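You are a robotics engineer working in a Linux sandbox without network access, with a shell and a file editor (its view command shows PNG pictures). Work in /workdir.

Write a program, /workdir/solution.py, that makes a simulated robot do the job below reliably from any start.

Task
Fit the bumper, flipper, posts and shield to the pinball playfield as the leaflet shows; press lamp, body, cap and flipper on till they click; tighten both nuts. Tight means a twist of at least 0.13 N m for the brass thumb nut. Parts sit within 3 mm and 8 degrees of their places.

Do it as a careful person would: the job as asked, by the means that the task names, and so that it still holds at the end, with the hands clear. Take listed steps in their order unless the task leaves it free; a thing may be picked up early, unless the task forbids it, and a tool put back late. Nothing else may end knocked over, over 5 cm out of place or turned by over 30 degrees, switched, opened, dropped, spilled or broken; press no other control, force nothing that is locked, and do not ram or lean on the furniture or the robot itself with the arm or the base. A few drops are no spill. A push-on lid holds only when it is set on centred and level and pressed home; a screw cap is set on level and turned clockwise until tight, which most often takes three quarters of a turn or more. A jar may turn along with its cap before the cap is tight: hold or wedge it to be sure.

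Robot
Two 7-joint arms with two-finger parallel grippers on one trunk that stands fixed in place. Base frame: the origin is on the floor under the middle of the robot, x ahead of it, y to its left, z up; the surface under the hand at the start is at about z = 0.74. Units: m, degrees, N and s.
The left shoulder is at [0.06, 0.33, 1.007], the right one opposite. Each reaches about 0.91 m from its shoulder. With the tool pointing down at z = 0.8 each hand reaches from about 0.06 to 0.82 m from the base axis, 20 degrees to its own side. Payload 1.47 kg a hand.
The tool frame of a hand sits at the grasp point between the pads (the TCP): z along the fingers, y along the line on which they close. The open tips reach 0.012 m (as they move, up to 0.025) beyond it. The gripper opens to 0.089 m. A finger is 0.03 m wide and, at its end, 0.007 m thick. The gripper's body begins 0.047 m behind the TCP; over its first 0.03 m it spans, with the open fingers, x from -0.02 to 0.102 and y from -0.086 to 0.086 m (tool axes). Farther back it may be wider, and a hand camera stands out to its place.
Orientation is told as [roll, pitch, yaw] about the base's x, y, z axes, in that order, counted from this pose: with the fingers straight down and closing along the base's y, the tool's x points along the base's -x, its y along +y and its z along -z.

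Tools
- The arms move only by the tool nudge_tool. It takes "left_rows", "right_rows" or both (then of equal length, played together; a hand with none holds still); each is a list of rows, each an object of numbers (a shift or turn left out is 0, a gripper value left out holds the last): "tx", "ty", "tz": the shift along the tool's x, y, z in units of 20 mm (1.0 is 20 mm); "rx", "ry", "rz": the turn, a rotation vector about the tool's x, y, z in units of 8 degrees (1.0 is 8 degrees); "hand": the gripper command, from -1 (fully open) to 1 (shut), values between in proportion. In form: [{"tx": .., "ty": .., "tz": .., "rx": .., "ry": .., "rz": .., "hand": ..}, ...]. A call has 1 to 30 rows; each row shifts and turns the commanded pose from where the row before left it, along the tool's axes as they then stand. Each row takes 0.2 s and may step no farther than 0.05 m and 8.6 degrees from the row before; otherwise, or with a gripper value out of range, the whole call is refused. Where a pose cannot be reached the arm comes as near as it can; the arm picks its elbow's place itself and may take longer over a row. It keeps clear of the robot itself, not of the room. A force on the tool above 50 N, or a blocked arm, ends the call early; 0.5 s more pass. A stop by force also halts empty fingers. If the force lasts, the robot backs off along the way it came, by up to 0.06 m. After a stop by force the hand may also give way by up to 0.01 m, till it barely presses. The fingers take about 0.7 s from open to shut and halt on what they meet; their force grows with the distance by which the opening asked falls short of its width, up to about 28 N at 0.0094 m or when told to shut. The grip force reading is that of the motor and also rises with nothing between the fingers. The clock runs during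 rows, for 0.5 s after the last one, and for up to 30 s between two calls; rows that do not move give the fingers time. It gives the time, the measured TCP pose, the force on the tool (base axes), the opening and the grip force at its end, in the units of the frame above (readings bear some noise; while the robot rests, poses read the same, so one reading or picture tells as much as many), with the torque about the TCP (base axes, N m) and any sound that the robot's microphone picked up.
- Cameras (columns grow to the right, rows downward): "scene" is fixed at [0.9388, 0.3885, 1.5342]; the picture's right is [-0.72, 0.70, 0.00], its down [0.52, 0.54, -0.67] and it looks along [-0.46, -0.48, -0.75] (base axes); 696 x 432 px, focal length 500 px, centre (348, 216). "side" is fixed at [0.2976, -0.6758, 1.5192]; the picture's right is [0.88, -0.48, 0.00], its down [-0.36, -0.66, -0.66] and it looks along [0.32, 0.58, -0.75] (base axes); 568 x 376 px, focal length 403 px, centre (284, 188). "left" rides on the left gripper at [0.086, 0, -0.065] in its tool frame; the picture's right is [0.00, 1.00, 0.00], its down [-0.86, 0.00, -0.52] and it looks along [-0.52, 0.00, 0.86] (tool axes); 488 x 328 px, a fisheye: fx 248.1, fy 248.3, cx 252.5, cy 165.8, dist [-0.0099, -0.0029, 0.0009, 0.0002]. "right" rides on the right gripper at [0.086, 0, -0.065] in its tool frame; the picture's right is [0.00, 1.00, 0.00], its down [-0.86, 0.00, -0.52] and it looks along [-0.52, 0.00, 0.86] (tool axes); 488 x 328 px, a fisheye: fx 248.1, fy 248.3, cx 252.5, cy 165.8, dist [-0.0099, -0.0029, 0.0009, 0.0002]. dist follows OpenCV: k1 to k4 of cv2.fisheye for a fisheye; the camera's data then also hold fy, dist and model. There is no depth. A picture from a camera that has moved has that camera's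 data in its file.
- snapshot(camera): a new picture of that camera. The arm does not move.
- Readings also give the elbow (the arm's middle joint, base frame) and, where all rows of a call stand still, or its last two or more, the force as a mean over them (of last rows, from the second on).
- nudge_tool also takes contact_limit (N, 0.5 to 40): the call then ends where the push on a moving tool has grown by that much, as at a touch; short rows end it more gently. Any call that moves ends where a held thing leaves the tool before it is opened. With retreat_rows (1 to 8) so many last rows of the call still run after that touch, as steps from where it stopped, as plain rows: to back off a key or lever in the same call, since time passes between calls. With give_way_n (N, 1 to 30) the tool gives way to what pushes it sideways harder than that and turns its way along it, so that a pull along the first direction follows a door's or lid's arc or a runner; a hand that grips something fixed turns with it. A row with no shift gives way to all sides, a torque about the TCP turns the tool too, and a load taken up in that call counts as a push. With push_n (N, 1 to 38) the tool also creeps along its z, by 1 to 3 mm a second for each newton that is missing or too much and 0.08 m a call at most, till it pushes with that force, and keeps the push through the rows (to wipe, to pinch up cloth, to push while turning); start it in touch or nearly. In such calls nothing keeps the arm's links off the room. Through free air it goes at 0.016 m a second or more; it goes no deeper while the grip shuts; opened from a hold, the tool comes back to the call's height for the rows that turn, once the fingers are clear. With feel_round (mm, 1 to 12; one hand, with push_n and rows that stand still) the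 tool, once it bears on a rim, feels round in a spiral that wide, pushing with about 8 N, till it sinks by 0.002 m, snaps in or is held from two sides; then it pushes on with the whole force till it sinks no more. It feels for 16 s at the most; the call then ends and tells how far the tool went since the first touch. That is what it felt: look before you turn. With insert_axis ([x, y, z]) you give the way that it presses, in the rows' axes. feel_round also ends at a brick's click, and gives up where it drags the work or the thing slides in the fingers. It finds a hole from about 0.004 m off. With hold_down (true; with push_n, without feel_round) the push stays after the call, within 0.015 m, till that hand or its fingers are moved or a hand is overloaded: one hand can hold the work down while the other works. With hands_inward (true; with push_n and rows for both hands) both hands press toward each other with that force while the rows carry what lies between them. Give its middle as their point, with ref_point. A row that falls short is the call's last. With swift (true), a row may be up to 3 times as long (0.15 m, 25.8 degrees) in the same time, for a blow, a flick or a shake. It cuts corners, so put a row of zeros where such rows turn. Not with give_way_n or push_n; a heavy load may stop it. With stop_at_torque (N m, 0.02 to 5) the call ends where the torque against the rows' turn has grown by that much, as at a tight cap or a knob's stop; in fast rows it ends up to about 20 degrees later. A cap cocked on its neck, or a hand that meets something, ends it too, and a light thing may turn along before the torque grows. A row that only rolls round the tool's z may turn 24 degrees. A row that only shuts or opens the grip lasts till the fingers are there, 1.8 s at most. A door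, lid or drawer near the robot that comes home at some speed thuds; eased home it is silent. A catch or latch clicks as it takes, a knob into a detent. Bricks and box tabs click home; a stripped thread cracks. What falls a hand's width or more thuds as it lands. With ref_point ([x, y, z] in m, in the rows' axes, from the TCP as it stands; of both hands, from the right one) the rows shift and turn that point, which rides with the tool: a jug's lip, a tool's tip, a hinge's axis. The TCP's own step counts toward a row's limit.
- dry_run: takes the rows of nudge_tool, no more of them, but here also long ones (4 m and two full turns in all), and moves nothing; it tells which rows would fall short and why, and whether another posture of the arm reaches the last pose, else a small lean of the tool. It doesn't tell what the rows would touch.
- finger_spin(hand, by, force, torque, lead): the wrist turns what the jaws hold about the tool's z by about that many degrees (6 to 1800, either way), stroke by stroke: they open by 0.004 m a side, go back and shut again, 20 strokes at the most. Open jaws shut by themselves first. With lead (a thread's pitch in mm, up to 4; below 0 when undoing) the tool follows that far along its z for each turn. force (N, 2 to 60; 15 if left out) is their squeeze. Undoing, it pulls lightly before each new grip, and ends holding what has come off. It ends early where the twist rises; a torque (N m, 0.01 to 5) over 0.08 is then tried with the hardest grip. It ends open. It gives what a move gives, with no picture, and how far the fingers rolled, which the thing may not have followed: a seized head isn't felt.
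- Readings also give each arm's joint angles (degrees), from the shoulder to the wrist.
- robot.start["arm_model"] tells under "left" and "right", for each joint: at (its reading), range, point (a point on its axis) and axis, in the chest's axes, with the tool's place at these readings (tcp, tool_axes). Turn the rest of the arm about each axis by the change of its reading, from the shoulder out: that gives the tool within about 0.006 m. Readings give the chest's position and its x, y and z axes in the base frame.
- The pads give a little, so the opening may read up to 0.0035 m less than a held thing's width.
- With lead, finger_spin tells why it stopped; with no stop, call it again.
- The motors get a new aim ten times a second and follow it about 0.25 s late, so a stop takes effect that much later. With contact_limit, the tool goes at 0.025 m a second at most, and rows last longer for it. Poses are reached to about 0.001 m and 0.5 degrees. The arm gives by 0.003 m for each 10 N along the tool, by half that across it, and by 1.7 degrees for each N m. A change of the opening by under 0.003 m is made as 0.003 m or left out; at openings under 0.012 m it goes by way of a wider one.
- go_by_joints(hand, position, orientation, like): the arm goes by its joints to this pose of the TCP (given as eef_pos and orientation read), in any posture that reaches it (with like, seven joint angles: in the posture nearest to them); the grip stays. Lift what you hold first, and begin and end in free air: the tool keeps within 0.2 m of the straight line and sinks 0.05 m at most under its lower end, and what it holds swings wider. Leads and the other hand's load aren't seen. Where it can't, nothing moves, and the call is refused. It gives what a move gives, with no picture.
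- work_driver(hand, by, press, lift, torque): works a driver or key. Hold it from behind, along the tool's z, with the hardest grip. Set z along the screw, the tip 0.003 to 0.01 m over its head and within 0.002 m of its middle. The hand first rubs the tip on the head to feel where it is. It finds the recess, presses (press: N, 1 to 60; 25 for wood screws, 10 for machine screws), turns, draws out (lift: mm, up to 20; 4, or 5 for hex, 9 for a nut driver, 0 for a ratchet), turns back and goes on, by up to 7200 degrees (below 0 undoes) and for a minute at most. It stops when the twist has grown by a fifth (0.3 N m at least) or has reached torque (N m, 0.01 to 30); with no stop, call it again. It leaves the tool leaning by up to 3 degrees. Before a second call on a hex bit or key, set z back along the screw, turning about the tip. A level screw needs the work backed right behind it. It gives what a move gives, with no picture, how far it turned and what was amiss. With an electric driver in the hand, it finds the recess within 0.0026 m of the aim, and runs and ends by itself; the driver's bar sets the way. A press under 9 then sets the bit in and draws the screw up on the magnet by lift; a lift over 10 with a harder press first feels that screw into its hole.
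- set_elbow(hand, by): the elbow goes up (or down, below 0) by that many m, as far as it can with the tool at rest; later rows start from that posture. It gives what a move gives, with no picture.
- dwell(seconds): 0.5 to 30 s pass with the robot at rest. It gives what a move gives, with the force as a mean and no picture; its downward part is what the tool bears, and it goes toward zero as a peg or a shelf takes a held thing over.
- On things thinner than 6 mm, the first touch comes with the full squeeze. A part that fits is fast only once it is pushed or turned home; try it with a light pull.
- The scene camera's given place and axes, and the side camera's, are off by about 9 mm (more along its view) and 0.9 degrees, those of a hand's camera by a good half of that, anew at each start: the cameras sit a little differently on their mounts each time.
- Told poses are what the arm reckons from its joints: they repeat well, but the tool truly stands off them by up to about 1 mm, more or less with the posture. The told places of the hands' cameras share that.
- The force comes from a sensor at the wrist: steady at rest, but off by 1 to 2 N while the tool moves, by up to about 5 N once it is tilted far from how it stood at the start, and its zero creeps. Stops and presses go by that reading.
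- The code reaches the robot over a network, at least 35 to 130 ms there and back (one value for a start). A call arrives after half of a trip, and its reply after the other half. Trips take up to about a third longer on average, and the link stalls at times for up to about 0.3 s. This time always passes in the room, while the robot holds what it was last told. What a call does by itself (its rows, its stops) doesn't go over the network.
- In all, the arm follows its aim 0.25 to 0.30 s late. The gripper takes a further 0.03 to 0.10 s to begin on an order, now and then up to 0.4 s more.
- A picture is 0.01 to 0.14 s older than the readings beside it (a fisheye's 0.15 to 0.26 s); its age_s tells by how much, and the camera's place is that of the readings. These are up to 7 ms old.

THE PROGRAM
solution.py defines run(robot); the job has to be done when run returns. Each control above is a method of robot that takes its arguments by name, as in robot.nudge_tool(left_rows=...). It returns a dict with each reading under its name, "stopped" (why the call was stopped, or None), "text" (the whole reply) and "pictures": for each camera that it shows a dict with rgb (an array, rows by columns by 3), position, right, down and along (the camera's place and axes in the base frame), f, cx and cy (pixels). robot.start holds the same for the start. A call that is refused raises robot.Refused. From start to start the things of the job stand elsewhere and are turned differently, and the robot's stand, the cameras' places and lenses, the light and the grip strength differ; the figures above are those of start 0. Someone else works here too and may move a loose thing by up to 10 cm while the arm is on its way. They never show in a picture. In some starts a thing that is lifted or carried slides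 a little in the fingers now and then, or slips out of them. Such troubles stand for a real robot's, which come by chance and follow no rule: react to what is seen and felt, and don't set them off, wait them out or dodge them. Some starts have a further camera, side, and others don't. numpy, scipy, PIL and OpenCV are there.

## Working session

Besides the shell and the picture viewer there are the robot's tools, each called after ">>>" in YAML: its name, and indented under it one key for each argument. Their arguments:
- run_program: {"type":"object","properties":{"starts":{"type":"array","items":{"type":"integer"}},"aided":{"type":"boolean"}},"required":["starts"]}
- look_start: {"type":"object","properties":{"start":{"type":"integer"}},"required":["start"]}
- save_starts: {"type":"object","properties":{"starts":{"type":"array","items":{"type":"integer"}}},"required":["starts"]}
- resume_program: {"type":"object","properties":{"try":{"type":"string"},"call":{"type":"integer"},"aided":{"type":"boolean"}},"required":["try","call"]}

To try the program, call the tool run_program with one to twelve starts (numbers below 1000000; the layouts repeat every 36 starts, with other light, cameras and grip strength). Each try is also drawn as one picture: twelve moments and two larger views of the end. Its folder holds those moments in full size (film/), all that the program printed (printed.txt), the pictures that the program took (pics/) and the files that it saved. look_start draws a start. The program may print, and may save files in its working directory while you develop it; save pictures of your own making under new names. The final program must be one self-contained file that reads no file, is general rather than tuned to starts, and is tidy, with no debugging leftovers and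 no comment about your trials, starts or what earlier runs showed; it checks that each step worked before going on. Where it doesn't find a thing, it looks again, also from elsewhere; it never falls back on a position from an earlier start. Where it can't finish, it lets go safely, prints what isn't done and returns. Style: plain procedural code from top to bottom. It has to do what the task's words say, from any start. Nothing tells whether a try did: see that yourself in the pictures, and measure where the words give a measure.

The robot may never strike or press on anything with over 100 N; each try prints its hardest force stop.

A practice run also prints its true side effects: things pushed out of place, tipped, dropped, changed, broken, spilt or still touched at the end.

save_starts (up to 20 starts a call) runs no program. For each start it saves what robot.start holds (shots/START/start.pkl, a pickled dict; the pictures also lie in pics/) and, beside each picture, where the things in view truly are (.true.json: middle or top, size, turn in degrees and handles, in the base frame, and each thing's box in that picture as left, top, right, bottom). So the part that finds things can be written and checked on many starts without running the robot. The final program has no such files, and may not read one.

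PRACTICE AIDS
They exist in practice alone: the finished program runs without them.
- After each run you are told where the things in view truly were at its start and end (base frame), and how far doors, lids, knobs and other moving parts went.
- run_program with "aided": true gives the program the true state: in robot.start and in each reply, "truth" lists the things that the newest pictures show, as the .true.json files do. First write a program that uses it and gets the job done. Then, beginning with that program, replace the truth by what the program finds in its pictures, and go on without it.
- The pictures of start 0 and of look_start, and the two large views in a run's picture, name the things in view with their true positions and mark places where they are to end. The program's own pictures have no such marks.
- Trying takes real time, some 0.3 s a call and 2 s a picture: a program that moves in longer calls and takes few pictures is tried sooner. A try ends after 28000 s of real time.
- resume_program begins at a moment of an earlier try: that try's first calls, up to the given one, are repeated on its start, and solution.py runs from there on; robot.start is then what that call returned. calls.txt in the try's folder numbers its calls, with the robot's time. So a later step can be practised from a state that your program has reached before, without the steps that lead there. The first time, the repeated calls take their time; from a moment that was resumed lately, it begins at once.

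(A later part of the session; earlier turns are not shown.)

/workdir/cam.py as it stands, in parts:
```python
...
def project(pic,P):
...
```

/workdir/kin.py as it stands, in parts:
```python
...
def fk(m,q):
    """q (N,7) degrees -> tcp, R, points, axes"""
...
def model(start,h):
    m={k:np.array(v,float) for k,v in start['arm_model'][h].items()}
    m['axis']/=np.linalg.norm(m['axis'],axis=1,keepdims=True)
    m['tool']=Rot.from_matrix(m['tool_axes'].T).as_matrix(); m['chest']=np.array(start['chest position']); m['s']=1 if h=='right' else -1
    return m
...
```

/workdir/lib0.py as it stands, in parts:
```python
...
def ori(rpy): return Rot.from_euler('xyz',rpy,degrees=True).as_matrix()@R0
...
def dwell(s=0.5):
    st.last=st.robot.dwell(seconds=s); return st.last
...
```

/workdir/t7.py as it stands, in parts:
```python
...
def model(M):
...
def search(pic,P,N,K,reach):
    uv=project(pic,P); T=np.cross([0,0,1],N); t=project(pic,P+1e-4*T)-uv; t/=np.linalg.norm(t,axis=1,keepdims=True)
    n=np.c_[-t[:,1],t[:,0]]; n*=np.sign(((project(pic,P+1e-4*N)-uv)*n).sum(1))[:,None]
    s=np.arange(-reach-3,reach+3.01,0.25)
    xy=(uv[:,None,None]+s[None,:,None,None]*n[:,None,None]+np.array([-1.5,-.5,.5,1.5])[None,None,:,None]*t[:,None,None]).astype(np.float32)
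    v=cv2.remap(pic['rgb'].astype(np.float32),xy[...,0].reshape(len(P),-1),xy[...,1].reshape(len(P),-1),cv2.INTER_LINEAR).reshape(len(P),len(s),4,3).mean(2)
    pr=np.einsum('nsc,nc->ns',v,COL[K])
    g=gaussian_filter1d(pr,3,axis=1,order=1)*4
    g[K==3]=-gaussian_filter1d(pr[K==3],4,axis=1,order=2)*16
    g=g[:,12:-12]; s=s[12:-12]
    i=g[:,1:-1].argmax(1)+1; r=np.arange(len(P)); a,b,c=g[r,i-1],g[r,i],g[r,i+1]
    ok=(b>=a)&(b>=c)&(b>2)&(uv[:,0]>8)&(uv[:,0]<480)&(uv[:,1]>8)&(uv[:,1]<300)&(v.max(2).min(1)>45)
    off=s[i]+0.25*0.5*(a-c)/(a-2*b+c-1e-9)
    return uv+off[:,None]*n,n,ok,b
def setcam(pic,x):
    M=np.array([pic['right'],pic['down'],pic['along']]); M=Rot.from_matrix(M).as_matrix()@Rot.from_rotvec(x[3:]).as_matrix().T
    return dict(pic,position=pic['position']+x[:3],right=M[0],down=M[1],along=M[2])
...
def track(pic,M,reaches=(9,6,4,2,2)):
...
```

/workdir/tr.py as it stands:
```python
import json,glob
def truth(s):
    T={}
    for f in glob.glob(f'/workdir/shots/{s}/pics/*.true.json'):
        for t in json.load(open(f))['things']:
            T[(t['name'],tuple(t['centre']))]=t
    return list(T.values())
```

```bash
cd /workdir; cat > t9.py <<'E'
from t7 import *
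from lib0 import ori
import kin
M=np.array([-72,20,36.85,48, 0,58,6,28,12,-2,10.42, 58,58,108,62,102,18,10.02, 88,-34,37.77,-63,14.87,9.3,0.])
_,pics=pickle.load(open('v/t7.pkl','rb'))
D=[pickle.load(open(f'runs/005_start0/a{k}.pkl','rb')) for k in range(14)]
m=kin.model(pickle.load(open(f'shots/0/start.pkl','rb')),'right')
for d in D:
    p=d['pic'];l=d['last'];R=ori(l['right_orientation']); t,Rq,_,_=kin.fk(m,l['right_joint angles'])
    print(1000*(p['position']-l['right_eef_pos'])@R,(1000*p['along']@R).round(1),(1000*p['right']@R).round(1),'fk',(1000*(t[0]-l['right_eef_pos'])).round(1),np.degrees(Rot.from_matrix(Rq[0]@R.T).as_rotvec()).round(2))
P,N,K=model(M)
obs=[]
for p in pics:
    p,u,n,ok,res=track(p,M,(2,2)); obs.append((p,u,n,ok))
def lens(p,y): return dict(p,f=p['f']+y[0],fy=p['fy']+y[1],cx=p['cx']+y[2],cy=p['cy']+y[3],dist=p['dist']+np.r_[y[4]/100,0,0,0])
def f(x):
    return np.concatenate([((project(lens(setcam(p,x[5+6*k:][:6]),x),P[ok])-u[ok])*n[ok]).sum(1) for k,(p,u,n,ok) in enumerate(obs)])
r=least_squares(f,np.zeros(5+6*14),loss='cauchy',f_scale=0.3,x_scale=[1]*5+([.001]*3+[.005]*3)*14,max_nfev=20)
print('lens',r.x[:5],np.median(abs(f(0*r.x))),np.median(abs(r.fun)))
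def T(p):
    t=np.eye(4); t[:3,:3]=Rot.from_matrix(np.array([p['right'],p['down'],p['along']]).T).as_matrix(); t[:3,3]=p['position']; return t
def X(x):
    t=np.eye(4); t[:3,:3]=Rot.from_rotvec(x[3:]).as_matrix(); t[:3,3]=x[:3]; return t
meas=[T(setcam(o[0],r.x[5+6*k:][:6])) for k,o in enumerate(obs)]
told=[T(d['pic']) for d in D]
def TT(q):
    t,R,_,_=kin.fk(m,q); o=np.eye(4); o[:3,:3]=R[0]; o[:3,3]=t[0]; return o
Q=[np.array(d['last']['right_joint angles']) for d in D]
def f(x,jo):
    B=X(np.r_[x[6:9],0,0,x[9]]); out=[]
    for a,b,q in zip(told,meas,Q):
        if jo: a=TT(q+x[11:18])@np.linalg.inv(TT(q))@a
        b=b.copy(); b[:3,3]*=1+x[10]
        E=a@X(x[:6])@np.linalg.inv(b)   # board pose seen
        out.append(np.r_[(E[:3,3]-B[:3,3])*1000,np.degrees(Rot.from_matrix(E[:3,:3]@B[:3,:3].T).as_rotvec())*3])
    return np.r_[np.ravel(out),x[11:]*1]
for jo in (0,1):
    r=least_squares(f,np.r_[np.zeros(6),0.619,-0.082,0.764,np.radians(-98.4),np.zeros(8)],args=(jo,))
    print(r.x[:3]*1000,np.degrees(r.x[3:6]),r.x[6:9]*1000,np.degrees(r.x[9]),r.x[10:]); print(r.fun[:-7].reshape(-1,6)/[1,1,1,3,3,3])
E
time python3 t9.py
```

```text
[ 86.5249   0.3607 -63.8495] [-516.1   -0.2  856.6] [  0.6 999.9   0.5] fk [ 0.5 -0.6  0.1] [ 0.03 -0.01 -0.08]
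[ 86.5962   0.4556 -64.1426] [-516.1   -0.3  856.5] [   0.2 1000.     0.5] fk [0.2 0.3 0.4] [ 0.08  0.   -0.07]
[ 86.161    0.2645 -63.8806] [-517.4    0.9  855.7] [   1.5 1000.     0. ] fk [0.3 0.2 0.4] [ 0.    0.03 -0.05]
[ 86.1863   0.0563 -64.0507] [-517.4    1.2  855.8] [  0.5 999.9  -1. ] fk [ 0.1  0.1 -0.3] [-0.    0.05 -0.03]
[ 86.3884   0.249  -64.3509] [-517.6    1.1  855.7] [   1.9 1000.    -0. ] fk [ 0.5 -0.3  0.4] [-0.03 -0.03  0.  ]
[ 86.7443   0.16   -64.001 ] [-516.     0.2  856.6] [  1.5 999.9   0.8] fk [0.4 0.5 0.4] [-0.01 -0.04  0.08]
[ 86.3343   0.3174 -63.8499] [-517.6   -0.1  855.7] [   0.8 1000.     0.6] fk [-0.2 -0.  -0.6] [-0.05  0.07  0.01]
[ 86.6118   0.2843 -63.849 ] [-516.6    0.1  856.2] [   1.  1000.1    0.5] fk [0.6 0.5 0.8] [ 0.1  -0.03  0.  ]
[ 86.4916   0.2153 -63.9566] [-516.8    0.6  856.1] [   1.8 1000.     0.3] fk [ 0.1 -0.2  0. ] [-0.05  0.05  0.01]
[ 86.2678   0.1123 -64.0414] [-516.7   -0.3  856.2] [   1.4 1000.     1.4] fk [-0.1  0.6 -0.5] [0.04 0.11 0.05]
[ 86.3413   0.2143 -64.1622] [-516.6   -0.4  856.2] [   1.4 1000.1    1.3] fk [-0.4  0.2 -0.2] [0.01 0.13 0.05]
[ 86.3559  -0.0248 -63.7595] [-516.3    0.5  856.3] [   0.7 1000.    -0.1] fk [0.4 0.3 0.2] [-0.04 -0.08  0.05]
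[ 86.2882  -0.0004 -64.0507] [-516.6    0.6  856.2] [   1.  1000.    -0.1] fk [0.1 0.5 0.5] [ 0.02 -0.02  0.05]
[ 86.3111   0.238  -64.1354] [-516.9    0.3  856. ] [  0.4 999.9  -0.1] fk [ 0.3 -0.   0.7] [ 0.   -0.01 -0.07]
lens [0.7413 0.2236 0.3701 0.8703 0.4836] 0.12321325487676513 0.116084215325197
[ -0.7139   5.156  -10.1033] [ 0.0848  0.2606 -0.6898] [618.9865 -82.2426 773.3089] -98.13057643705261 [-0.0085  0.      0.      0.      0.      0.      0.      0.    ]
[[ 0.4677  0.2977 -0.3212  0.118  -0.0683 -0.0181]
 [ 0.1681 -0.1529  0.0794  0.0878 -0.0137 -0.0165]
 [-0.1407 -0.1362 -0.1573  0.1483 -0.1817 -0.0151]
 [ 0.0236 -0.2336  0.0148  0.0791  0.045  -0.0003]
 [ 0.0613  0.2274  0.046   0.1349  0.0532  0.0518]
 [ 0.0847 -0.2373 -0.0716  0.3759  0.2732  0.0583]
 [-0.0833  0.1939 -0.3025  0.4593  0.0329  0.0067]
 [-0.001   0.0021  0.3181  0.3939  0.0727  0.0608]
 [-0.0148 -0.0769 -0.035  -0.2579 -0.143  -0.0662]
 [-0.3827 -0.2025 -0.1595 -0.3388 -0.2908 -0.1349]
 [-0.0572  0.054  -0.0515 -0.2633 -0.0145 -0.0318]
 [-0.0354  0.1557  0.2174  0.438   0.0013  0.0207]
 [-0.0833  0.3411  0.2152  0.346   0.1379  0.1013]
 [-0.0068 -0.2326  0.2077  0.0307 -0.0881 -0.017 ]]
[ -0.1503   5.8055 -10.2676] [ 0.1356  0.1068 -0.2897] [620.2743 -83.9901 773.2539] -98.578095318473 [-0.0135 -0.      0.3683 -0.146  -0.366  -0.1432  0.159  -0.0055]
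[[ 0.4905  0.1675  0.1591  0.0093 -0.0055 -0.0487]
 [ 0.17   -0.1585  0.1687 -0.0206  0.0494 -0.031 ]
 [-0.0692 -0.3402 -0.3486  0.0675 -0.0045  0.0158]
 [ 0.1278 -0.2631 -0.0885 -0.0866  0.1013 -0.0254]
 [-0.0316  0.211  -0.0572 -0.0475  0.1668  0.0252]
 [ 0.138  -0.2032  0.4259  0.1256  0.1744 -0.0046]
 [-0.3041  0.0572 -0.1781  0.1275  0.051  -0.0504]
 [-0.0315 -0.0381  0.395   0.2263 -0.0192  0.0719]
 [ 0.1003 -0.2682 -0.4273 -0.217  -0.0034 -0.0347]
 [-0.134   0.5091 -0.1926 -0.1477 -0.1313 -0.0795]
 [-0.1208  0.0773 -0.2025 -0.1463  0.1429  0.0108]
 [-0.25    0.4321 -0.0208  0.296  -0.0268  0.0413]
 [-0.0092  0.0125  0.4535  0.2165  0.0166  0.0779]
 [-0.0761 -0.1954 -0.0865 -0.0701 -0.0422  0.0314]]
real	0m4.123s
user	0m6.081s
sys	0m0.128s
```

```bash
cd /workdir; cat > t10.py <<'E'
from t7 import *
from lib0 import ori
import kin
M=np.array([-72,20,36.85,48, 0,58,6,28,12,-2,10.42, 58,58,108,62,102,18,10.02, 88,-34,37.77,-63,14.87,9.3,0.])
_,pics=pickle.load(open('v/t7.pkl','rb'))
D=[pickle.load(open(f'runs/005_start0/a{k}.pkl','rb')) for k in range(14)]
P,N,K=model(M)
obs=[]
for p in pics:
    p,u,n,ok,res=track(p,M,(2,2)); obs.append((p,u,n,ok))
def lens(p,y): return dict(p,f=p['f']+y[0],fy=p['fy']+y[1],cx=p['cx']+y[2],cy=p['cy']+y[3],dist=p['dist']+np.r_[y[4]/100,y[5]/100,0,0])
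def T(p):
    t=np.eye(4); t[:3,:3]=Rot.from_matrix(np.array([p['right'],p['down'],p['along']]).T).as_matrix(); t[:3,3]=p['position']; return t
def X(x):
    t=np.eye(4); t[:3,:3]=Rot.from_rotvec(np.radians(x[3:])).as_matrix(); t[:3,3]=x[:3]/1000; return t
def withT(p,t): return dict(p,position=t[:3,3],right=t[:3,0],down=t[:3,1],along=t[:3,2])
told=[T(d['pic']) for d in D]
def f(x,free,split=False):
    x=x*free
    Bi=np.linalg.inv(X(np.r_[x[6:9]+[619,-82,773],x[18:20],x[9]-98.1])); out=[]
    for k,(a,(p,u,n,ok)) in enumerate(zip(told,obs)):
        e=X(x[20+6*k:][:6]); a=a.copy(); a[:3,:3]=e[:3,:3]@a[:3,:3]; a[:3,3]+=e[:3,3]
        out.append(((project(lens(withT(p,Bi@a@X(x[:6])),x[10:16]),P[ok]*(1+np.r_[x[16:18]/100,0]))-u[ok])*n[ok]).sum(1))
    if split: return out
    r=np.concatenate(out); r=np.sign(r)*np.sqrt(np.log1p((r/0.3)**2))*0.3/0.5
    return np.r_[r,(x[20:].reshape(-1,6)/[.4,.4,.4,.05,.05,.05]).ravel()]
x=np.r_[-.7,5.2,-10.1,.1,.2,-.7,np.zeros(14+84)]
for name,fr in [('base',[]),('lens',range(10,16)),('scale',(16,17)),('all',range(10,20))]:
    free=np.ones(104); free[10:20]=0; free[list(fr)]=1
    r=least_squares(f,x,args=(free,),method='lm',max_nfev=1500); y=r.x*free
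    print(name,r.cost,'he',y[:6],'board',y[6:10],'lens',y[10:16],'scale',y[16:20],'view rms',y[20:].reshape(-1,6).std(0))
    if name in('base','all'): print(y[20:].reshape(-1,6).round(2))
    if name=='base': x=y
E
time python3 t10.py
```

```text
base 426.4404223200403 he [ -0.9492   5.1386 -11.2943   0.1999   0.2597  -0.7674] board [-0.0986 -0.3441  0.6934  0.0585] lens [0. 0. 0. 0. 0. 0.] scale [0. 0. 0. 0.] view rms [0.2673 0.2979 0.2851 0.0279 0.0128 0.0196]
[[-0.36 -0.15  0.5  -0.02  0.02  0.  ]
 [-0.17  0.15  0.03 -0.02  0.01  0.01]
 [ 0.04  0.16  0.25 -0.02  0.02  0.  ]
 [-0.13  0.16  0.03 -0.04 -0.01  0.01]
 [-0.09 -0.19 -0.03 -0.05 -0.02 -0.02]
 [-0.06  0.23  0.15 -0.04  0.01 -0.02]
 [ 0.05 -0.09  0.33 -0.07  0.01  0.01]
 [-0.07  0.42 -0.51  0.03 -0.01  0.02]
 [ 0.1  -0.43  0.12 -0.03 -0.01 -0.02]
 [ 0.86 -0.31  0.15 -0.03 -0.02  0.01]
 [-0.12 -0.65  0.01 -0.02 -0.01 -0.04]
 [ 0.08  0.34 -0.4   0.02 -0.01  0.03]
 [-0.19  0.14 -0.46  0.03  0.   -0.02]
 [ 0.05  0.21 -0.17 -0.   -0.    0.  ]]
lens 407.71848923568575 he [ -0.8449   5.2198 -12.0796   0.0679   0.3504  -0.725 ] board [-0.0947 -0.3392  0.5524  0.0114] lens [ 0.9859  0.6477  0.542   0.6145  0.2612 -0.3662] scale [0. 0. 0. 0.] view rms [0.2724 0.3362 0.2993 0.0216 0.0078 0.0201]
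scale 379.34955118387194 he [-0.7367  4.7366 -9.7328  0.1649  0.1821 -0.6976] board [-0.0706 -0.3237  0.6988 -0.0204] lens [0. 0. 0. 0. 0. 0.] scale [-0.7034 -1.0123  0.      0.    ] view rms [0.1372 0.1674 0.1332 0.0187 0.0122 0.0165]
all 362.92221602569634 he [-0.4865  4.9741 -9.4124  0.1941  0.3285 -0.5366] board [-0.0072 -0.2729  0.3958 -0.1678] lens [ 0.1069 -0.1504  1.0431  0.2577  0.2232 -0.1691] scale [-0.7833 -1.0422  0.1821  0.0611] view rms [0.1573 0.1603 0.1099 0.019  0.0088 0.0214]
[[-0.34 -0.26  0.17 -0.02  0.02  0.01]
 [-0.13  0.12 -0.05  0.    0.01  0.02]
 [ 0.12  0.15  0.11 -0.    0.    0.01]
 [-0.03  0.2   0.1   0.01  0.    0.01]
 [-0.08 -0.24  0.07  0.   -0.01 -0.01]
 [-0.07  0.2   0.05 -0.01 -0.   -0.  ]
 [ 0.05 -0.12  0.2  -0.02 -0.01  0.03]
 [ 0.15  0.02 -0.1  -0.02  0.   -0.01]
 [-0.15  0.05 -0.1   0.02  0.   -0.01]
 [ 0.16  0.08 -0.06  0.02 -0.02  0.03]
 [-0.11 -0.01 -0.17  0.03  0.   -0.04]
 [ 0.15 -0.15 -0.04 -0.04  0.01  0.02]
 [ 0.29 -0.21 -0.09 -0.01 -0.01 -0.04]
 [-0.    0.16 -0.08  0.02  0.01 -0.  ]]
real	0m11.433s
user	0m11.803s
sys	0m0.236s
```

```bash
mkdir -p /workdir/src; cd /workdir; cat > src/a_base.py <<'E'
"""Assemble the pinball playfield piece as its leaflet shows.

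Lengths are in metres and angles in degrees unless a name says otherwise.
Poses are 4 x 4 matrices in the base frame.
"""
import itertools
from types import SimpleNamespace

import cv2
import numpy as np
from scipy.ndimage import gaussian_filter1d
from scipy.optimize import least_squares
from scipy.spatial.transform import Rotation

MM = 0.001
HANDS = ("left", "right")
TABLE_Z = 0.74
UP = np.array([0.0, 0.0, 1.0])


# ---------------------------------------------------------------- geometry

def unit(v):
    v = np.asarray(v, float)
    return v / (np.linalg.norm(v, axis=-1, keepdims=True) + 1e-12)


def frame(position=(0, 0, 0), rotation=np.eye(3)):
    pose = np.eye(4)
    pose[:3, :3] = rotation
    pose[:3, 3] = position
    return pose


def shift(x=0.0, y=0.0, z=0.0):
    return frame((x, y, z))


def turn(axis, degrees):
    return frame(rotation=Rotation.from_euler(axis, degrees, degrees=True).as_matrix())


def twist(x):
    """The pose given by a shift in millimetres and a rotation vector in degrees."""
    return frame(np.asarray(x[:3]) * MM, Rotation.from_rotvec(np.radians(x[3:6])).as_matrix())


def untwist(pose):
    return np.r_[pose[:3, 3] / MM, np.degrees(Rotation.from_matrix(pose[:3, :3]).as_rotvec())]


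def inverse(pose):
    return frame(-pose[:3, 3] @ pose[:3, :3], pose[:3, :3].T)


def apply(pose, points):
    """Carries points by one pose, or by each of a stack of poses."""
    return np.asarray(points) @ np.swapaxes(pose[..., :3, :3], -1, -2) + (
        pose[:3, 3] if pose.ndim == 2 else pose[:, None, :3, 3])


def heading(v):
    return np.degrees(np.arctan2(v[1], v[0]))


def wrap(degrees):
    return (degrees + 180) % 360 - 180


def upright(x, y, z, yaw=0.0):
    return shift(x, y, z) @ turn("z", yaw)


def arc(centre, radius, count, start=0.0, end=360.0):
    """Points on a circular arc in the plane and their outward normals."""
    angles = np.radians(start + (end - start) * (np.arange(count) + 0.5) / count)
    normals = np.c_[np.cos(angles), np.sin(angles)]
    return np.asarray(centre) + radius * normals, normals


def rounded_outline(centres, radii, step):
    """Points and normals round the hull of circles that are listed anticlockwise."""
    centres = np.array(centres, float)
    count = len(centres)
    sides = []
    for i in range(count):
        span = centres[(i + 1) % count] - centres[i]
        taper = (radii[i] - radii[(i + 1) % count]) / np.linalg.norm(span)
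        sides.append(heading(span) - np.degrees(np.arccos(taper)))
    pieces = []
    for i in range(count):
        sweep = (sides[i] - sides[i - 1]) % 360
        pieces.append(arc(centres[i], radii[i], int(np.radians(sweep) * radii[i] / step) + 1,
                          sides[i - 1], sides[i - 1] + sweep))
        normal = np.array([np.cos(np.radians(sides[i])), np.sin(np.radians(sides[i]))])
        first = centres[i] + radii[i] * normal
        last = centres[(i + 1) % count] + radii[(i + 1) % count] * normal
        points = np.linspace(first, last, int(np.linalg.norm(last - first) / step) + 2)
        pieces.append((points, np.tile(normal, (len(points), 1))))
    return np.vstack([p for p, _ in pieces]), np.vstack([n for _, n in pieces])


def lifted(points, z=0.0):
    return np.c_[points, np.full(len(points), z)]


# ---------------------------------------------------------------- cameras

def make_view(picture):
    axes = np.array([picture["right"], picture["down"], picture["along"]]).T
    told = frame(picture["position"], Rotation.from_matrix(axes).as_matrix())
    return SimpleNamespace(
        rgb=np.asarray(picture["rgb"], np.float32), told=told, pose=told,
        focus=np.array([picture["f"], picture.get("fy", picture["f"])]),
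        centre=np.array([picture["cx"], picture["cy"]]), dist=picture.get("dist"),
        clear=np.ones(picture["rgb"].shape[:2], np.float32), hand=None)


def to_pixels(view, local):
    """Pixels of points that are given in the camera's own frame."""
    if view.dist is None:
        scale = 1 / np.maximum(local[..., 2], 1e-3)
    else:
        radius = np.hypot(local[..., 0], local[..., 1]) + 1e-12
        angle = np.arctan2(radius, local[..., 2])
        square = np.minimum(angle * angle, 2.0)
        k = view.dist
        scale = angle * (1 + square * (k[0] + square * (k[1] + square * (k[2] + square * k[3])))) / radius
    return view.centre + view.focus * local[..., :2] * scale[..., None]


def project(view, points):
    return to_pixels(view, (np.asarray(points) - view.pose[:3, 3]) @ view.pose[:3, :3])


def sample(image, pixels):
    """Bilinear values of an image at pixels of any array shape; zero outside it."""
    flat = np.ascontiguousarray(pixels, np.float32).reshape(-1, 2)
    padded = np.zeros((-(-len(flat) // 512) * 512, 2), np.float32)
    padded[:len(flat)] = flat
    values = cv2.remap(image, padded.reshape(-1, 512, 2), None, cv2.INTER_LINEAR)
    return values.reshape(len(padded), -1)[:len(flat)].reshape(pixels.shape[:-1] + image.shape[2:])


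def plane_grid(low, high, step, z=0.0):
    """Points of a level grid; rows run along y and columns along x."""
    x, y = np.meshgrid(np.arange(low[0], high[0], step), np.arange(low[1], high[1], step))
    return np.stack([x, y, np.full_like(x, z)], -1)


def flatten(view, grid, blur=0.0):
    """The picture laid onto a grid of points, and where it shows the grid."""
    pixels = project(view, grid)
    rgb = cv2.GaussianBlur(view.rgb, (0, 0), blur) if blur else view.rgb
    return sample(rgb, pixels), sample(view.clear, pixels) > 0.9
E
cat > src/c_board.py <<'E'


# ---------------------------------------------------------------- the playfield

BOARD_TOP = 0.034
BOARD_HALF = np.array([0.135, 0.085])
PRINT_SCALE = np.array([0.9926, 0.9885]) * MM
BUMPER_MM = (-72, 20)
DOTS_MM = ((0, 58), (6, 28), (12, -2))
STUDS_MM = ((58, 58), (102, 18), (108, 62))
SHAFT_MM, FLIPPER_TIP_MM = (88, -34), (37.8, -63)
WORK_LOW, WORK_HIGH = np.array([0.2, -0.7]), np.array([1.1, 0.95])


def draw_print(step):
    """The playfield's print with a margin of table round it, as a coarse template."""
    fine = 0.001
    half = np.round((BOARD_HALF + 0.012) / step) * step
    x, y = np.moveaxis(plane_grid(-half + fine / 2, half, fine)[..., :2] / PRINT_SCALE, -1, 0)
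    light = np.degrees(np.arctan2(y - BUMPER_MM[1], x - BUMPER_MM[0])) % 22.5 < 11.25
    image = np.where(light[..., None], (70, 135, 175), (60, 95, 140)).astype(np.float32)
    discs = [(BUMPER_MM, 48, (215, 210, 195)), (BUMPER_MM, 45, (205, 105, 75)),
             (BUMPER_MM, 39, (215, 210, 195)), (BUMPER_MM, 37, (60, 75, 100))]
    discs += [(dot, 10.5, (220, 195, 85)) for dot in DOTS_MM]
    discs += [(stud, 10, (190, 170, 120)) for stud in STUDS_MM]
    discs.append((np.mean(STUDS_MM, 0), 17, (190, 170, 120)))
    for inset, colour in ((0.8, (215, 210, 195)), (-0.8, (50, 65, 95))):
        for share in np.linspace(0, 1, 20):
            centre = np.add(np.multiply(SHAFT_MM, 1 - share), np.multiply(FLIPPER_TIP_MM, share))
            discs.append((centre, 15 - 5.7 * share + inset, colour))
    discs.append((SHAFT_MM, 8, (190, 190, 190)))
    for centre, radius, colour in discs:
        image[np.hypot(x - centre[0], y - centre[1]) < radius] = colour
    image[(abs(x + 75) < 48) & (abs(y + 60) < 6)] = (125, 150, 170)
    image[(abs(x) > 135) | (abs(y) > 85)] = (165, 130, 90)
    return cv2.resize(image, None, fx=fine / step, fy=fine / step, interpolation=cv2.INTER_AREA)


def pattern(image, shown, width):
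    """Local contrast of an image, freed from glare and brightness."""
    weight = shown.astype(np.float32)

    def smooth(values, sigma):
        total = cv2.GaussianBlur(values * weight[..., None], (0, 0), sigma).reshape(values.shape)
        return total / (cv2.GaussianBlur(weight, (0, 0), sigma)[..., None] + 1e-3)

    detail = smooth(image, 0.8) - smooth(image, width)
    energy = smooth((detail ** 2).mean(-1, keepdims=True), 1.5 * width)
    return (detail / np.sqrt(energy + 30) * weight[..., None]).astype(np.float32)


def match_print(view, near=None):
    """Searches a view for the playfield, anywhere or close to a pose; gives (pose, score)."""
    step = 0.004 if near is None else 0.002
    template = draw_print(step)
    template = pattern(template, np.ones(template.shape[:2], bool), 0.012 / step)
    z = TABLE_Z + BOARD_TOP
    if near is None:
        grid = plane_grid((0.25, -0.5), (1.0, 0.7), step, z)
        yaws = np.arange(0, 360, 6)
    else:
        grid = plane_grid(near[:2, 3] - 0.2, near[:2, 3] + 0.2, step, z)
        yaws = heading(near[:, 0]) + np.arange(-8, 8.1, 2)
    image = pattern(*flatten(view, grid, 0.6), 0.012 / step)
    size = int(0.33 / step) | 1
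    best = (None, -1.0)
    for yaw in yaws:
        spin = turn("z", yaw)[:2, :2]
        offset = (size - 1) / 2 - spin @ (np.array(template.shape[1::-1]) - 1) / 2
        turned = cv2.warpAffine(template, np.c_[spin, offset], (size, size))
        scores = cv2.matchTemplate(image, turned, cv2.TM_CCORR) / (turned ** 2).sum()
        row, column = np.unravel_index(scores.argmax(), scores.shape)
        if scores[row, column] > best[1]:
            best = (upright(*grid[row + size // 2, column + size // 2], yaw), scores[row, column])
    return best


def print_edges():
    """Points on the print's edges with their normals, colour steps and kinds."""
    groups = [(arc(BUMPER_MM, 36.85, 60), (1, 0.8, 0.6), "bold"),
              (arc(BUMPER_MM, 48, 72), (-1, -0.8, -0.5), "bold")]
    groups += [(arc(dot, 10.4, 20), (-1, -0.7, 0), "bold") for dot in DOTS_MM]
    for stud, (start, end) in zip(STUDS_MM, ((25, 295), (155, 415), (-80, 165))):
        groups.append((arc(stud, 10, 14, start, end), (-1, -0.7, 0), "bold"))
    groups.append((rounded_outline((SHAFT_MM, FLIPPER_TIP_MM), (14.9, 9.3), 3.5), (1, 1, 0.8), "line"))
    covers = [(dot, 15) for dot in DOTS_MM + STUDS_MM] + [((90, 45), 26)]
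    covers += [(centre, 18) for centre in np.linspace(SHAFT_MM, FLIPPER_TIP_MM, 4)]
    for ray in range(32):
        along = turn("z", 11.25 * ray)[:2, :2]
        points = BUMPER_MM + np.arange(53, 230, 5)[:, None] * along[:, 0]
        keep = (abs(points) < (130, 80)).all(1) & ~((points[:, 0] < -20) & (abs(points[:, 1] + 60) < 12))
        for centre, radius in covers:
            keep &= np.linalg.norm(points - centre, axis=1) > radius
        groups.append(((points[keep], np.tile(along[:, 1] * (-1) ** ray, (keep.sum(), 1))), (0.2, 1, 1), "ray"))
    corners = np.array([(135, 85), (-135, 85), (-135, -85), (135, -85)])
    groups.append((rounded_outline(corners, (0.1,) * 4, 9), (1, 0, -1), "rim"))
    counts = [len(points) for (points, _), _, _ in groups]
    return SimpleNamespace(
        points=lifted(np.vstack([points for (points, _), _, _ in groups]) * PRINT_SCALE),
        normals=lifted(np.vstack([normals for (_, normals), _, _ in groups])),
        steps=np.repeat(unit([step for _, step, _ in groups]), counts, 0),
        kinds=np.repeat([kind for _, _, kind in groups], counts))


PRINT = print_edges()


def find_print_edges(view, board, reach):
    """Looks for each edge of the print within reach pixels of where the pose puts it."""
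    pixels = project(view, apply(board, PRINT.points))
    along = unit(project(view, apply(board, PRINT.points + 1e-4 * np.cross(UP, PRINT.normals))) - pixels)
    across = along[:, ::-1] * (-1, 1)
    offsets = np.arange(-reach - 3, reach + 3.01, 0.25)
    line = pixels[:, None] + offsets[:, None] * across[:, None]
    colours = sample(view.rgb, line[:, :, None] + np.arange(-1.5, 2)[:, None] * along[:, None, None]).mean(2)
    profile = np.einsum("nsc,nc->ns", colours, PRINT.steps)
    response = 4 * gaussian_filter1d(profile, 3, order=1)
    thin = PRINT.kinds == "line"
    response[thin] = -16 * gaussian_filter1d(profile[thin] - profile[thin].mean(1, keepdims=True), 4, order=2)
    response = response[:, 12:-12]
    peak = response[:, 1:-1].argmax(1) + 1
    before, top, after = (response[np.arange(len(peak)), peak + i] for i in (-1, 0, 1))
    shown = sample(view.clear, line).min(1) > 0.9
    found = shown & (top >= before) & (top >= after) & (top > 1.0)
    offset = offsets[12:][peak] + 0.125 * (before - after) / np.minimum(before - 2 * top + after, -1e-6)
    return pixels + offset[:, None] * across, across, found, shown


def track_print(view, board, reaches=(5, 3, 2), slack=(4, 4, 2, 0.3, 0.3, 1.5)):
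    """Refines the playfield's pose in one view; slack tells how far off it may be."""
    x = np.zeros(6)
    for reach in reaches:
        pixels, across, found, shown = find_print_edges(view, board @ twist(x), reach)
        used = PRINT.kinds != ("ray" if reach > 5 else "rim")
        found &= used
        points, pixels, across = PRINT.points[found], pixels[found], across[found]

        def misses(x):
            return ((project(view, apply(board @ twist(x), points)) - pixels) * across).sum(1)

        def costs(x):
            return np.r_[soften(misses(x) * 6 / reach), x / slack]

        if found.sum() < 40:
            return SimpleNamespace(pose=board, count=0, share=0.0)
        x = least_squares(costs, x, method="lm", max_nfev=70).x
    good = abs(misses(x)) < 0.5
    return SimpleNamespace(pose=board @ twist(x), points=points[good], pixels=pixels[good], across=across[good],
                           count=good.sum(), share=good.sum() / (shown & used).sum())


def soften(misses):
    """Residuals whose squares grow only slowly for outliers."""
    return np.sign(misses) * np.sqrt(np.log1p(misses ** 2))
E
cat > build.sh <<'E'
cd /workdir; cat src/[a-y]_*.py > core.py
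E
chmod +x build.sh; ./build.sh; cat > t11.py <<'E'
from core import *
from tr import *
import pickle,time
np.set_printoptions(precision=2,suppress=True,linewidth=200)
t0=time.time()
for s in range(36):
    d=pickle.load(open(f'shots/{s}/start.pkl','rb'))
    t=[t for t in truth(s) if 'playfield' in t['name']][0]
    out=[]
    for c,p in d['pictures'].items():
        v=make_view(p)
        b,sc=match_print(v)
        e=np.linalg.norm(b[:2,3]-t['centre'][:2])*1000; a=wrap(heading(b[:,0])-t['yaw'])
        out.append('%s %.2f %s'%(c,sc,'ok%3d'%e if e<50 and abs(a)<8 else 'BAD  '))
    print(s,*out,sep=' | ')
print(time.time()-t0)
E
python3 t11.py
```

```text
0 | scene 0.88 ok  9 | right 0.49 ok  7 | left 0.70 ok  2 | side 0.55 ok 11
1 | scene 0.64 ok  7 | right 0.49 ok  4 | left 0.63 ok  8 | side 0.58 ok 18
2 | scene 0.95 ok 12 | right 0.46 ok  8 | left 0.61 ok  8 | side 0.67 ok 11
3 | scene 0.58 ok  6 | right 0.43 ok  2 | left 0.73 ok  7 | side 0.73 ok  6
4 | scene 0.74 ok 10 | right 0.43 ok  8 | left 0.75 ok  8 | side 0.68 ok  8
5 | scene 0.80 ok 13 | right 0.62 ok  8 | left 0.60 ok 16 | side 0.91 ok  6
6 | scene 0.77 ok 32 | right 0.54 ok  7 | left 0.70 ok  5 | side 0.89 ok 13
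7 | scene 0.52 ok  6 | right 0.54 ok  6 | left 0.54 ok 12 | side 0.70 ok 10
8 | scene 0.70 ok  9 | right 0.47 ok 12 | left 0.70 ok  7 | side 0.89 ok  9
9 | scene 0.88 ok  6 | right 0.59 ok  3 | left 0.81 ok  7 | side 0.80 ok 15
10 | scene 0.86 ok 25 | right 0.48 ok  5 | left 0.67 ok  6 | side 0.78 ok  9
11 | scene 0.46 ok 19 | right 0.43 ok  6 | left 0.77 ok  5 | side 0.92 ok 14
12 | scene 0.78 ok  1 | right 0.41 ok  6 | left 0.77 ok 10 | side 0.68 ok 15
13 | scene 0.62 ok  8 | right 0.62 ok  8 | left 0.62 ok  8 | side 0.67 ok 16
14 | scene 0.88 ok  6 | right 0.48 ok  5 | left 0.74 ok  3 | side 0.65 ok 17
15 | scene 0.95 ok 16 | right 0.56 ok  5 | left 0.66 ok  7 | side 0.82 ok 12
16 | scene 0.58 ok 24 | right 0.68 ok  8 | left 0.67 ok 16 | side 0.85 ok  9
17 | scene 0.59 ok  9 | right 0.45 ok  8 | left 0.68 ok  6 | side 0.68 ok 24
18 | scene 0.70 ok 17 | right 0.38 ok  3 | left 0.63 ok  0 | side 0.81 ok 12
19 | scene 0.72 ok 10 | right 0.50 ok 12 | left 0.73 ok  4 | side 0.91 ok 10
20 | scene 0.60 ok 12 | right 0.38 ok  8 | left 0.65 ok  1 | side 0.91 ok  7
21 | scene 0.63 ok 17 | right 0.52 ok  2 | left 0.63 ok  4 | side 0.86 ok  7
22 | scene 0.57 ok 20 | right 0.48 ok 15 | left 0.60 ok  7 | side 0.64 ok 23
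23 | scene 0.78 ok 20 | right 0.46 ok  0 | left 0.70 ok  0 | side 0.83 ok 13
24 | scene 0.61 ok  7 | right 0.75 ok  2 | left 0.60 ok  2 | side 0.78 ok  6
25 | scene 0.59 ok 10 | right 0.56 ok 14 | left 0.62 ok  6 | side 0.75 ok  2
26 | scene 0.58 ok 16 | right 0.47 ok  3 | left 0.63 ok  4 | side 0.62 ok  8
27 | scene 0.55 ok 18 | right 0.56 ok  2 | left 0.57 ok  2 | side 0.78 ok  8
28 | scene 0.42 BAD   | right 0.46 ok  2 | left 0.56 ok 14 | side 0.45 ok  7
29 | scene 0.57 ok 15 | right 0.18 ok 13 | left 0.70 ok 12 | side 0.64 ok 12
30 | scene 0.66 ok 11 | right 0.48 ok  7 | left 0.66 ok  2 | side 0.86 ok 12
31 | scene 0.57 ok 11 | right 0.59 ok  6 | left 0.84 ok  8 | side 0.79 ok  6
32 | scene 0.77 ok  4 | right 0.59 ok  2 | left 0.46 ok 19 | side 0.61 ok 10
33 | scene 0.77 ok 24 | right 0.42 ok  0 | left 0.58 ok  8 | side 0.64 ok 13
34 | scene 0.62 BAD   | right 0.54 ok  4 | left 0.62 ok 14 | side 0.82 ok 15
35 | scene 0.76 ok 22 | right 0.47 ok 16 | left 0.61 ok  5 | side 0.90 ok  1
52.68243908882141
```

```bash
cd /workdir; cat > src/b_arm.py <<'E'


# ---------------------------------------------------------------- kinematics

TOOL_DOWN = np.diag([-1.0, 1.0, -1.0, 1.0])
CAMERA_IN_TOOL = shift(0.0864, 0, -0.064) @ turn("y", -31.1) @ turn("z", 90)
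FULL_OPENING = 0.0885


def make_arm(start, hand):
    model = {key: np.array(value, float) for key, value in start["arm_model"][hand].items()}
    chest = np.array(start["chest position"])
    return SimpleNamespace(
        name=hand, side=1 if hand == "left" else -1, at=model["at"], limits=model["range"],
        points=model["point"] + chest, axes=unit(model["axis"]), shoulder=model["point"][0] + chest,
        home=frame(model["tcp"] + chest, Rotation.from_matrix(model["tool_axes"].T).as_matrix()),
        mount=np.eye(4), aim=None, held=None)


def forward(arm, joints):
    """Tool poses, joint places and joint axes for a stack of joint angles."""
    carried = np.tile(np.eye(4), (len(joints), 1, 1))
    places, axes = [], []
    for i, (point, axis) in enumerate(zip(arm.points, arm.axes)):
        places.append(carried[:, :3, :3] @ point + carried[:, :3, 3])
        axes.append(carried[:, :3, :3] @ axis)
        link = np.tile(np.eye(4), (len(joints), 1, 1))
        link[:, :3, :3] = Rotation.from_rotvec(np.radians(joints[:, i] - arm.at[i])[:, None] * axis).as_matrix()
        link[:, :3, 3] = point - link[:, :3, :3] @ point
        carried = carried @ link
    return carried @ arm.home, np.stack(places, 1), np.stack(axes, 1)


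def solve_joints(arm, poses, seed=None):
    """Elbow-up joint angles for a stack of tool poses, and which poses they reach."""
    if seed is None:
        wrist = poses[:, :3, 3] - 0.25 * poses[:, :3, 2] - arm.shoulder
        joints = np.tile([0.0, 15, 0, 115, 0, 70, 0], (len(poses), 1))
        joints[:, 0] = -arm.side * heading(wrist.T)
        rest = np.swapaxes(forward(arm, joints)[0], 1, 2)[:, :3, :3] @ poses[:, :3, :3]
        joints[:, 6] = -arm.side * heading((rest[:, 0, 0] + rest[:, 1, 1], rest[:, 1, 0] - rest[:, 0, 1]))
    else:
        joints = np.array(np.broadcast_to(seed, (len(poses), 7)), float)
    freedom = np.array([1, 1, 0.5, 1, 1, 1, 1])
    for _ in range(25):
        tool, places, axes = forward(arm, joints)
        spin = Rotation.from_matrix(poses[:, :3, :3] @ np.swapaxes(tool[:, :3, :3], 1, 2)).as_rotvec()
        error = np.c_[poses[:, :3, 3] - tool[:, :3, 3], 0.2 * spin]
        rates = np.concatenate([np.cross(axes, tool[:, None, :3, 3] - places), 0.2 * axes], 2) * freedom[:, None]
        pull = np.linalg.solve(np.swapaxes(rates, 1, 2) @ rates + 1e-4 * np.eye(6), error[..., None])
        step = np.degrees((rates @ pull)[..., 0] * freedom)
        joints += step * np.minimum(1, 20 / (abs(step).max(1, keepdims=True) + 1e-9))
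        if seed is None:
            joints[:, 6] = wrap(joints[:, 6])
        joints = np.clip(joints, arm.limits[:, 0] + 3, arm.limits[:, 1] - 3)
    return joints, np.linalg.norm(error, axis=1) < 0.0005


def tool_pose(position, azimuth, tilt=0.0, spin=0.0):
    """A hand with its camera toward the azimuth, its fingers swung that way by tilt, then rolled by spin."""
    return upright(*position, azimuth) @ turn("y", -tilt) @ turn("x", 180) @ turn("z", spin)


# ---------------------------------------------------------------- moving

def reading(job, arm, name):
    return np.array(job.state[f"{arm.name}_{name}"], float)


def tool_now(job, arm):
    return shift(*reading(job, arm, "eef_pos")) @ turn("xyz", reading(job, arm, "orientation")) @ TOOL_DOWN


def rows_between(start, end, step, turn_step=8.0):
    """Rows for nudge_tool along a straight line with an even turn."""
    change = untwist(inverse(start) @ end)
    count = int(max(np.linalg.norm(change[:3]) * MM / step, np.linalg.norm(change[3:]) / turn_step) - 1e-6) + 1
    rows = []
    for i in range(count):
        ahead = change[:3] @ twist(change * i / count)[:3, :3]
        rows.append(dict(zip(("tx", "ty", "tz", "rx", "ry", "rz"),
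                             map(float, np.r_[ahead / 20, change[3:] / 8] / count))))
    return rows


def nudge(job, arm, rows, **options):
    job.state = job.robot.nudge_tool(**{f"{arm.name}_rows": rows}, **options)
    job.settled = False
    return job.state["stopped"]


def glide(job, arm, pose, step=0.02, **options):
    """Moves the tool straight to a pose; gives the reason if it was stopped."""
    rows = rows_between(arm.aim, pose, step)
    stopped = None
    while rows and not stopped:
        stopped = nudge(job, arm, rows[:30], **options)
        rows = rows[30:]
    arm.aim = tool_now(job, arm) if stopped else pose
    return stopped


def swing(job, arm, pose, joints):
    """Goes to a pose by the joints; False if the robot won't."""
    angles = Rotation.from_matrix((pose @ TOOL_DOWN)[:3, :3]).as_euler("xyz", degrees=True)
    try:
        job.state = job.robot.go_by_joints(hand=arm.name, position=pose[:3, 3].tolist(),
                                           orientation=angles.tolist(), like=joints.tolist())
    except job.robot.Refused as refusal:
        print("refused", refusal)
        return False
    job.settled = False
    arm.aim = tool_now(job, arm) if job.state["stopped"] else pose
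    return not job.state["stopped"]


def set_opening(job, arm, width):
    nudge(job, arm, [{"hand": float(np.clip(1 - 2 * (width + 0.0005) / 0.089, -1, 1))}])


def settle(job):
    if not job.settled:
        job.state = job.robot.dwell(seconds=0.5)
        job.settled = True


def look(job, arm):
    """A picture from a hand at rest, with the camera's corrected place."""
    settle(job)
    return hand_view(job, arm, job.robot.snapshot(camera=arm.name)["pictures"][arm.name])


def hand_view(job, arm, picture):
    view = make_view(picture)
    view.hand, view.pose = arm.name, view.told @ arm.mount
    view.tool, view.opening = tool_now(job, arm), float(reading(job, arm, "opening"))
    view.clear[305:] = 0
    view.clear[cv2.blur(view.rgb.max(-1), (3, 3)) < 25] = 0
    return view
E
cat > src/d_calib.py <<'E'


# ---------------------------------------------------------------- calibrating the hand cameras

def locate_print(view, near):
    """The playfield's pose in a view whose camera may be a centimetre or two off."""
    rough, _ = match_print(view, near)
    return track_print(view, rough, (10, 7, 4, 2.5, 2), (15, 15, 15, 2, 2, 4))


def fit_mount(views, tracks):
    """The camera's true place on its hand and the playfield's pose, from several views of the print."""
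    first = tracks[0].pose
    guess = upright(*first[:2, 3], TABLE_Z + BOARD_TOP, heading(first[:, 0]))
    sway = np.array([0.25, 0.25, 0.25, 0.04, 0.04, 0.04])

    def costs(x):
        board = guess @ twist(x[6:12])
        terms = [x[:12] / (10, 10, 15, 1, 1, 1, 50, 50, 3, 0.15, 0.15, 10), x[12:] / np.tile(sway, len(views))]
        for i, (view, track) in enumerate(zip(views, tracks)):
            to_camera = inverse(view.told @ twist(x[:6])) @ board @ twist(x[12 + 6 * i:18 + 6 * i])
            misses = ((to_pixels(view, apply(to_camera, track.points)) - track.pixels) * track.across).sum(1)
            terms.append(misses / 0.6)
        return np.concatenate(terms)

    x = least_squares(costs, np.zeros(12 + 6 * len(views)), method="lm", max_nfev=600).x
    return twist(x[:6]), guess @ twist(x[6:12]), abs(x[12:].reshape(-1, 6)[:, :3]).max(1) * MM
E
./build.sh
cat > dev.py <<'E'
import sys,pickle,time
sys.path.insert(0,'/workdir')
from core import *
np.set_printoptions(precision=3,suppress=True,linewidth=200)
def save(name,view,**k):
    d=dict(vars(view)); d['rgb']=view.rgb.astype(np.uint8); d['clear']=view.clear.astype(np.uint8); d.update(k)
    pickle.dump(d,open(name+'.pkl','wb'))
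def load(f):
    d=pickle.load(open(f,'rb')); d['rgb']=d['rgb'].astype(np.float32); d['clear']=d['clear'].astype(np.float32); return SimpleNamespace(**d)
def begin(robot):
    job=SimpleNamespace(robot=robot,state=robot.start,settled=False,arms={h:make_arm(robot.start,h) for h in HANDS})
    for a in job.arms.values(): a.aim=tool_now(job,a)
    return job
def go(job,arm,pose):
    q,ok=solve_joints(arm,pose[None])
    if not ok[0]: print('no ik',pose[:3,3]); return False
    return swing(job,arm,pose,q[0])
def park(job,arm): go(job,arm,tool_pose((0.33,0.5*arm.side,1.08),30*arm.side,0))
def calib(job,arm,board):
    c=board[:3,3]; az=heading(c-arm.shoulder); out=unit((c-arm.shoulder)*(1,1,0))
    views=[]
    for tilts,spins,d in [((5,15,25,35),(-90,0,90),0.13),((35,45,55),(90,0,-90),0.15)]:
        for t in tilts:
            p=tool_pose(c,az,t)@shift(z=-d)
            if solve_joints(arm,(shift(*out*0.02)@p)[None])[1][0]: break
        for s in spins:
            if go(job,arm,p@turn('z',s)):
                views.append(look(job,arm)); save(f'cal_{arm.name}_{len(views)}',views[-1])
    tr=[locate_print(v,board) for v in views]
    print([(int(t.count),round(float(t.share),2)) for t in tr])
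    ok=[i for i,t in enumerate(tr) if t.share>0.4]
    arm.mount,b,sw=fit_mount([views[i] for i in ok],[tr[i] for i in ok])
    print(arm.name,'mount',untwist(arm.mount),'board',untwist(b),sw*1000)
    return b
def first_board(job):
    return max((match_print(make_view(job.robot.start['pictures'][h])) for h in HANDS),key=lambda r:r[1])[0]
E
cat > solution.py <<'E'
import sys
sys.path.insert(0,'/workdir')
from dev import *
def run(robot):
    job=begin(robot); L,R=job.arms['left'],job.arms['right']
    T=robot.start['truth']
    b=first_board(job)
    park(job,L); bR=calib(job,R,b); park(job,R); bL=calib(job,L,b)
    def closeups(arm,name,full=True):
        t=min([t for t in T if name in t['name']],key=lambda t:t['centre'][0]); c=np.array(t['centre']); az=heading(c-arm.shoulder)
        poses=[tool_pose(c,az,30)@shift(-0.055,0,-0.04), tool_pose(c+(0,0,0.03),az+120*arm.side,0)@shift(-0.02,0,0)]
        if 'ring' in name: poses+=[tool_pose(c+(0,0,0.055),az+a,0)@shift(-0.03,0,0) for a in (60,0,-60,-120,-165)]
        else: poses+=[tool_pose(np.r_[c[:2],0.775],az+150*arm.side,-22)@shift(-0.015,0,0)]
        go(job,arm,shift(z=0.08)@poses[0])
        for i,p in enumerate(poses):
            if i: glide(job,arm,shift(z=0.05)@arm.aim,0.04)
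            if go(job,arm,shift(z=0.05)@p):
                st=glide(job,arm,p,0.025); save(f'p_{name}_{i}',look(job,arm),truth=t)
                if st: print(name,i,st)
        glide(job,arm,shift(z=0.08)@arm.aim,0.04)
    if robot.start['left_eef_pos'][0]<0.377 and abs(robot.start['left_eef_pos'][1]-0.11)<0.002:
        for n in ('ring','lamp','yellow','body','spring'): closeups(L,n)
        park(job,L)
        for n in ('cap','post','flipper','shield','nut'): closeups(R,n)
    else:
        closeups(L,'ring')
E
```

```text
(no output)
```

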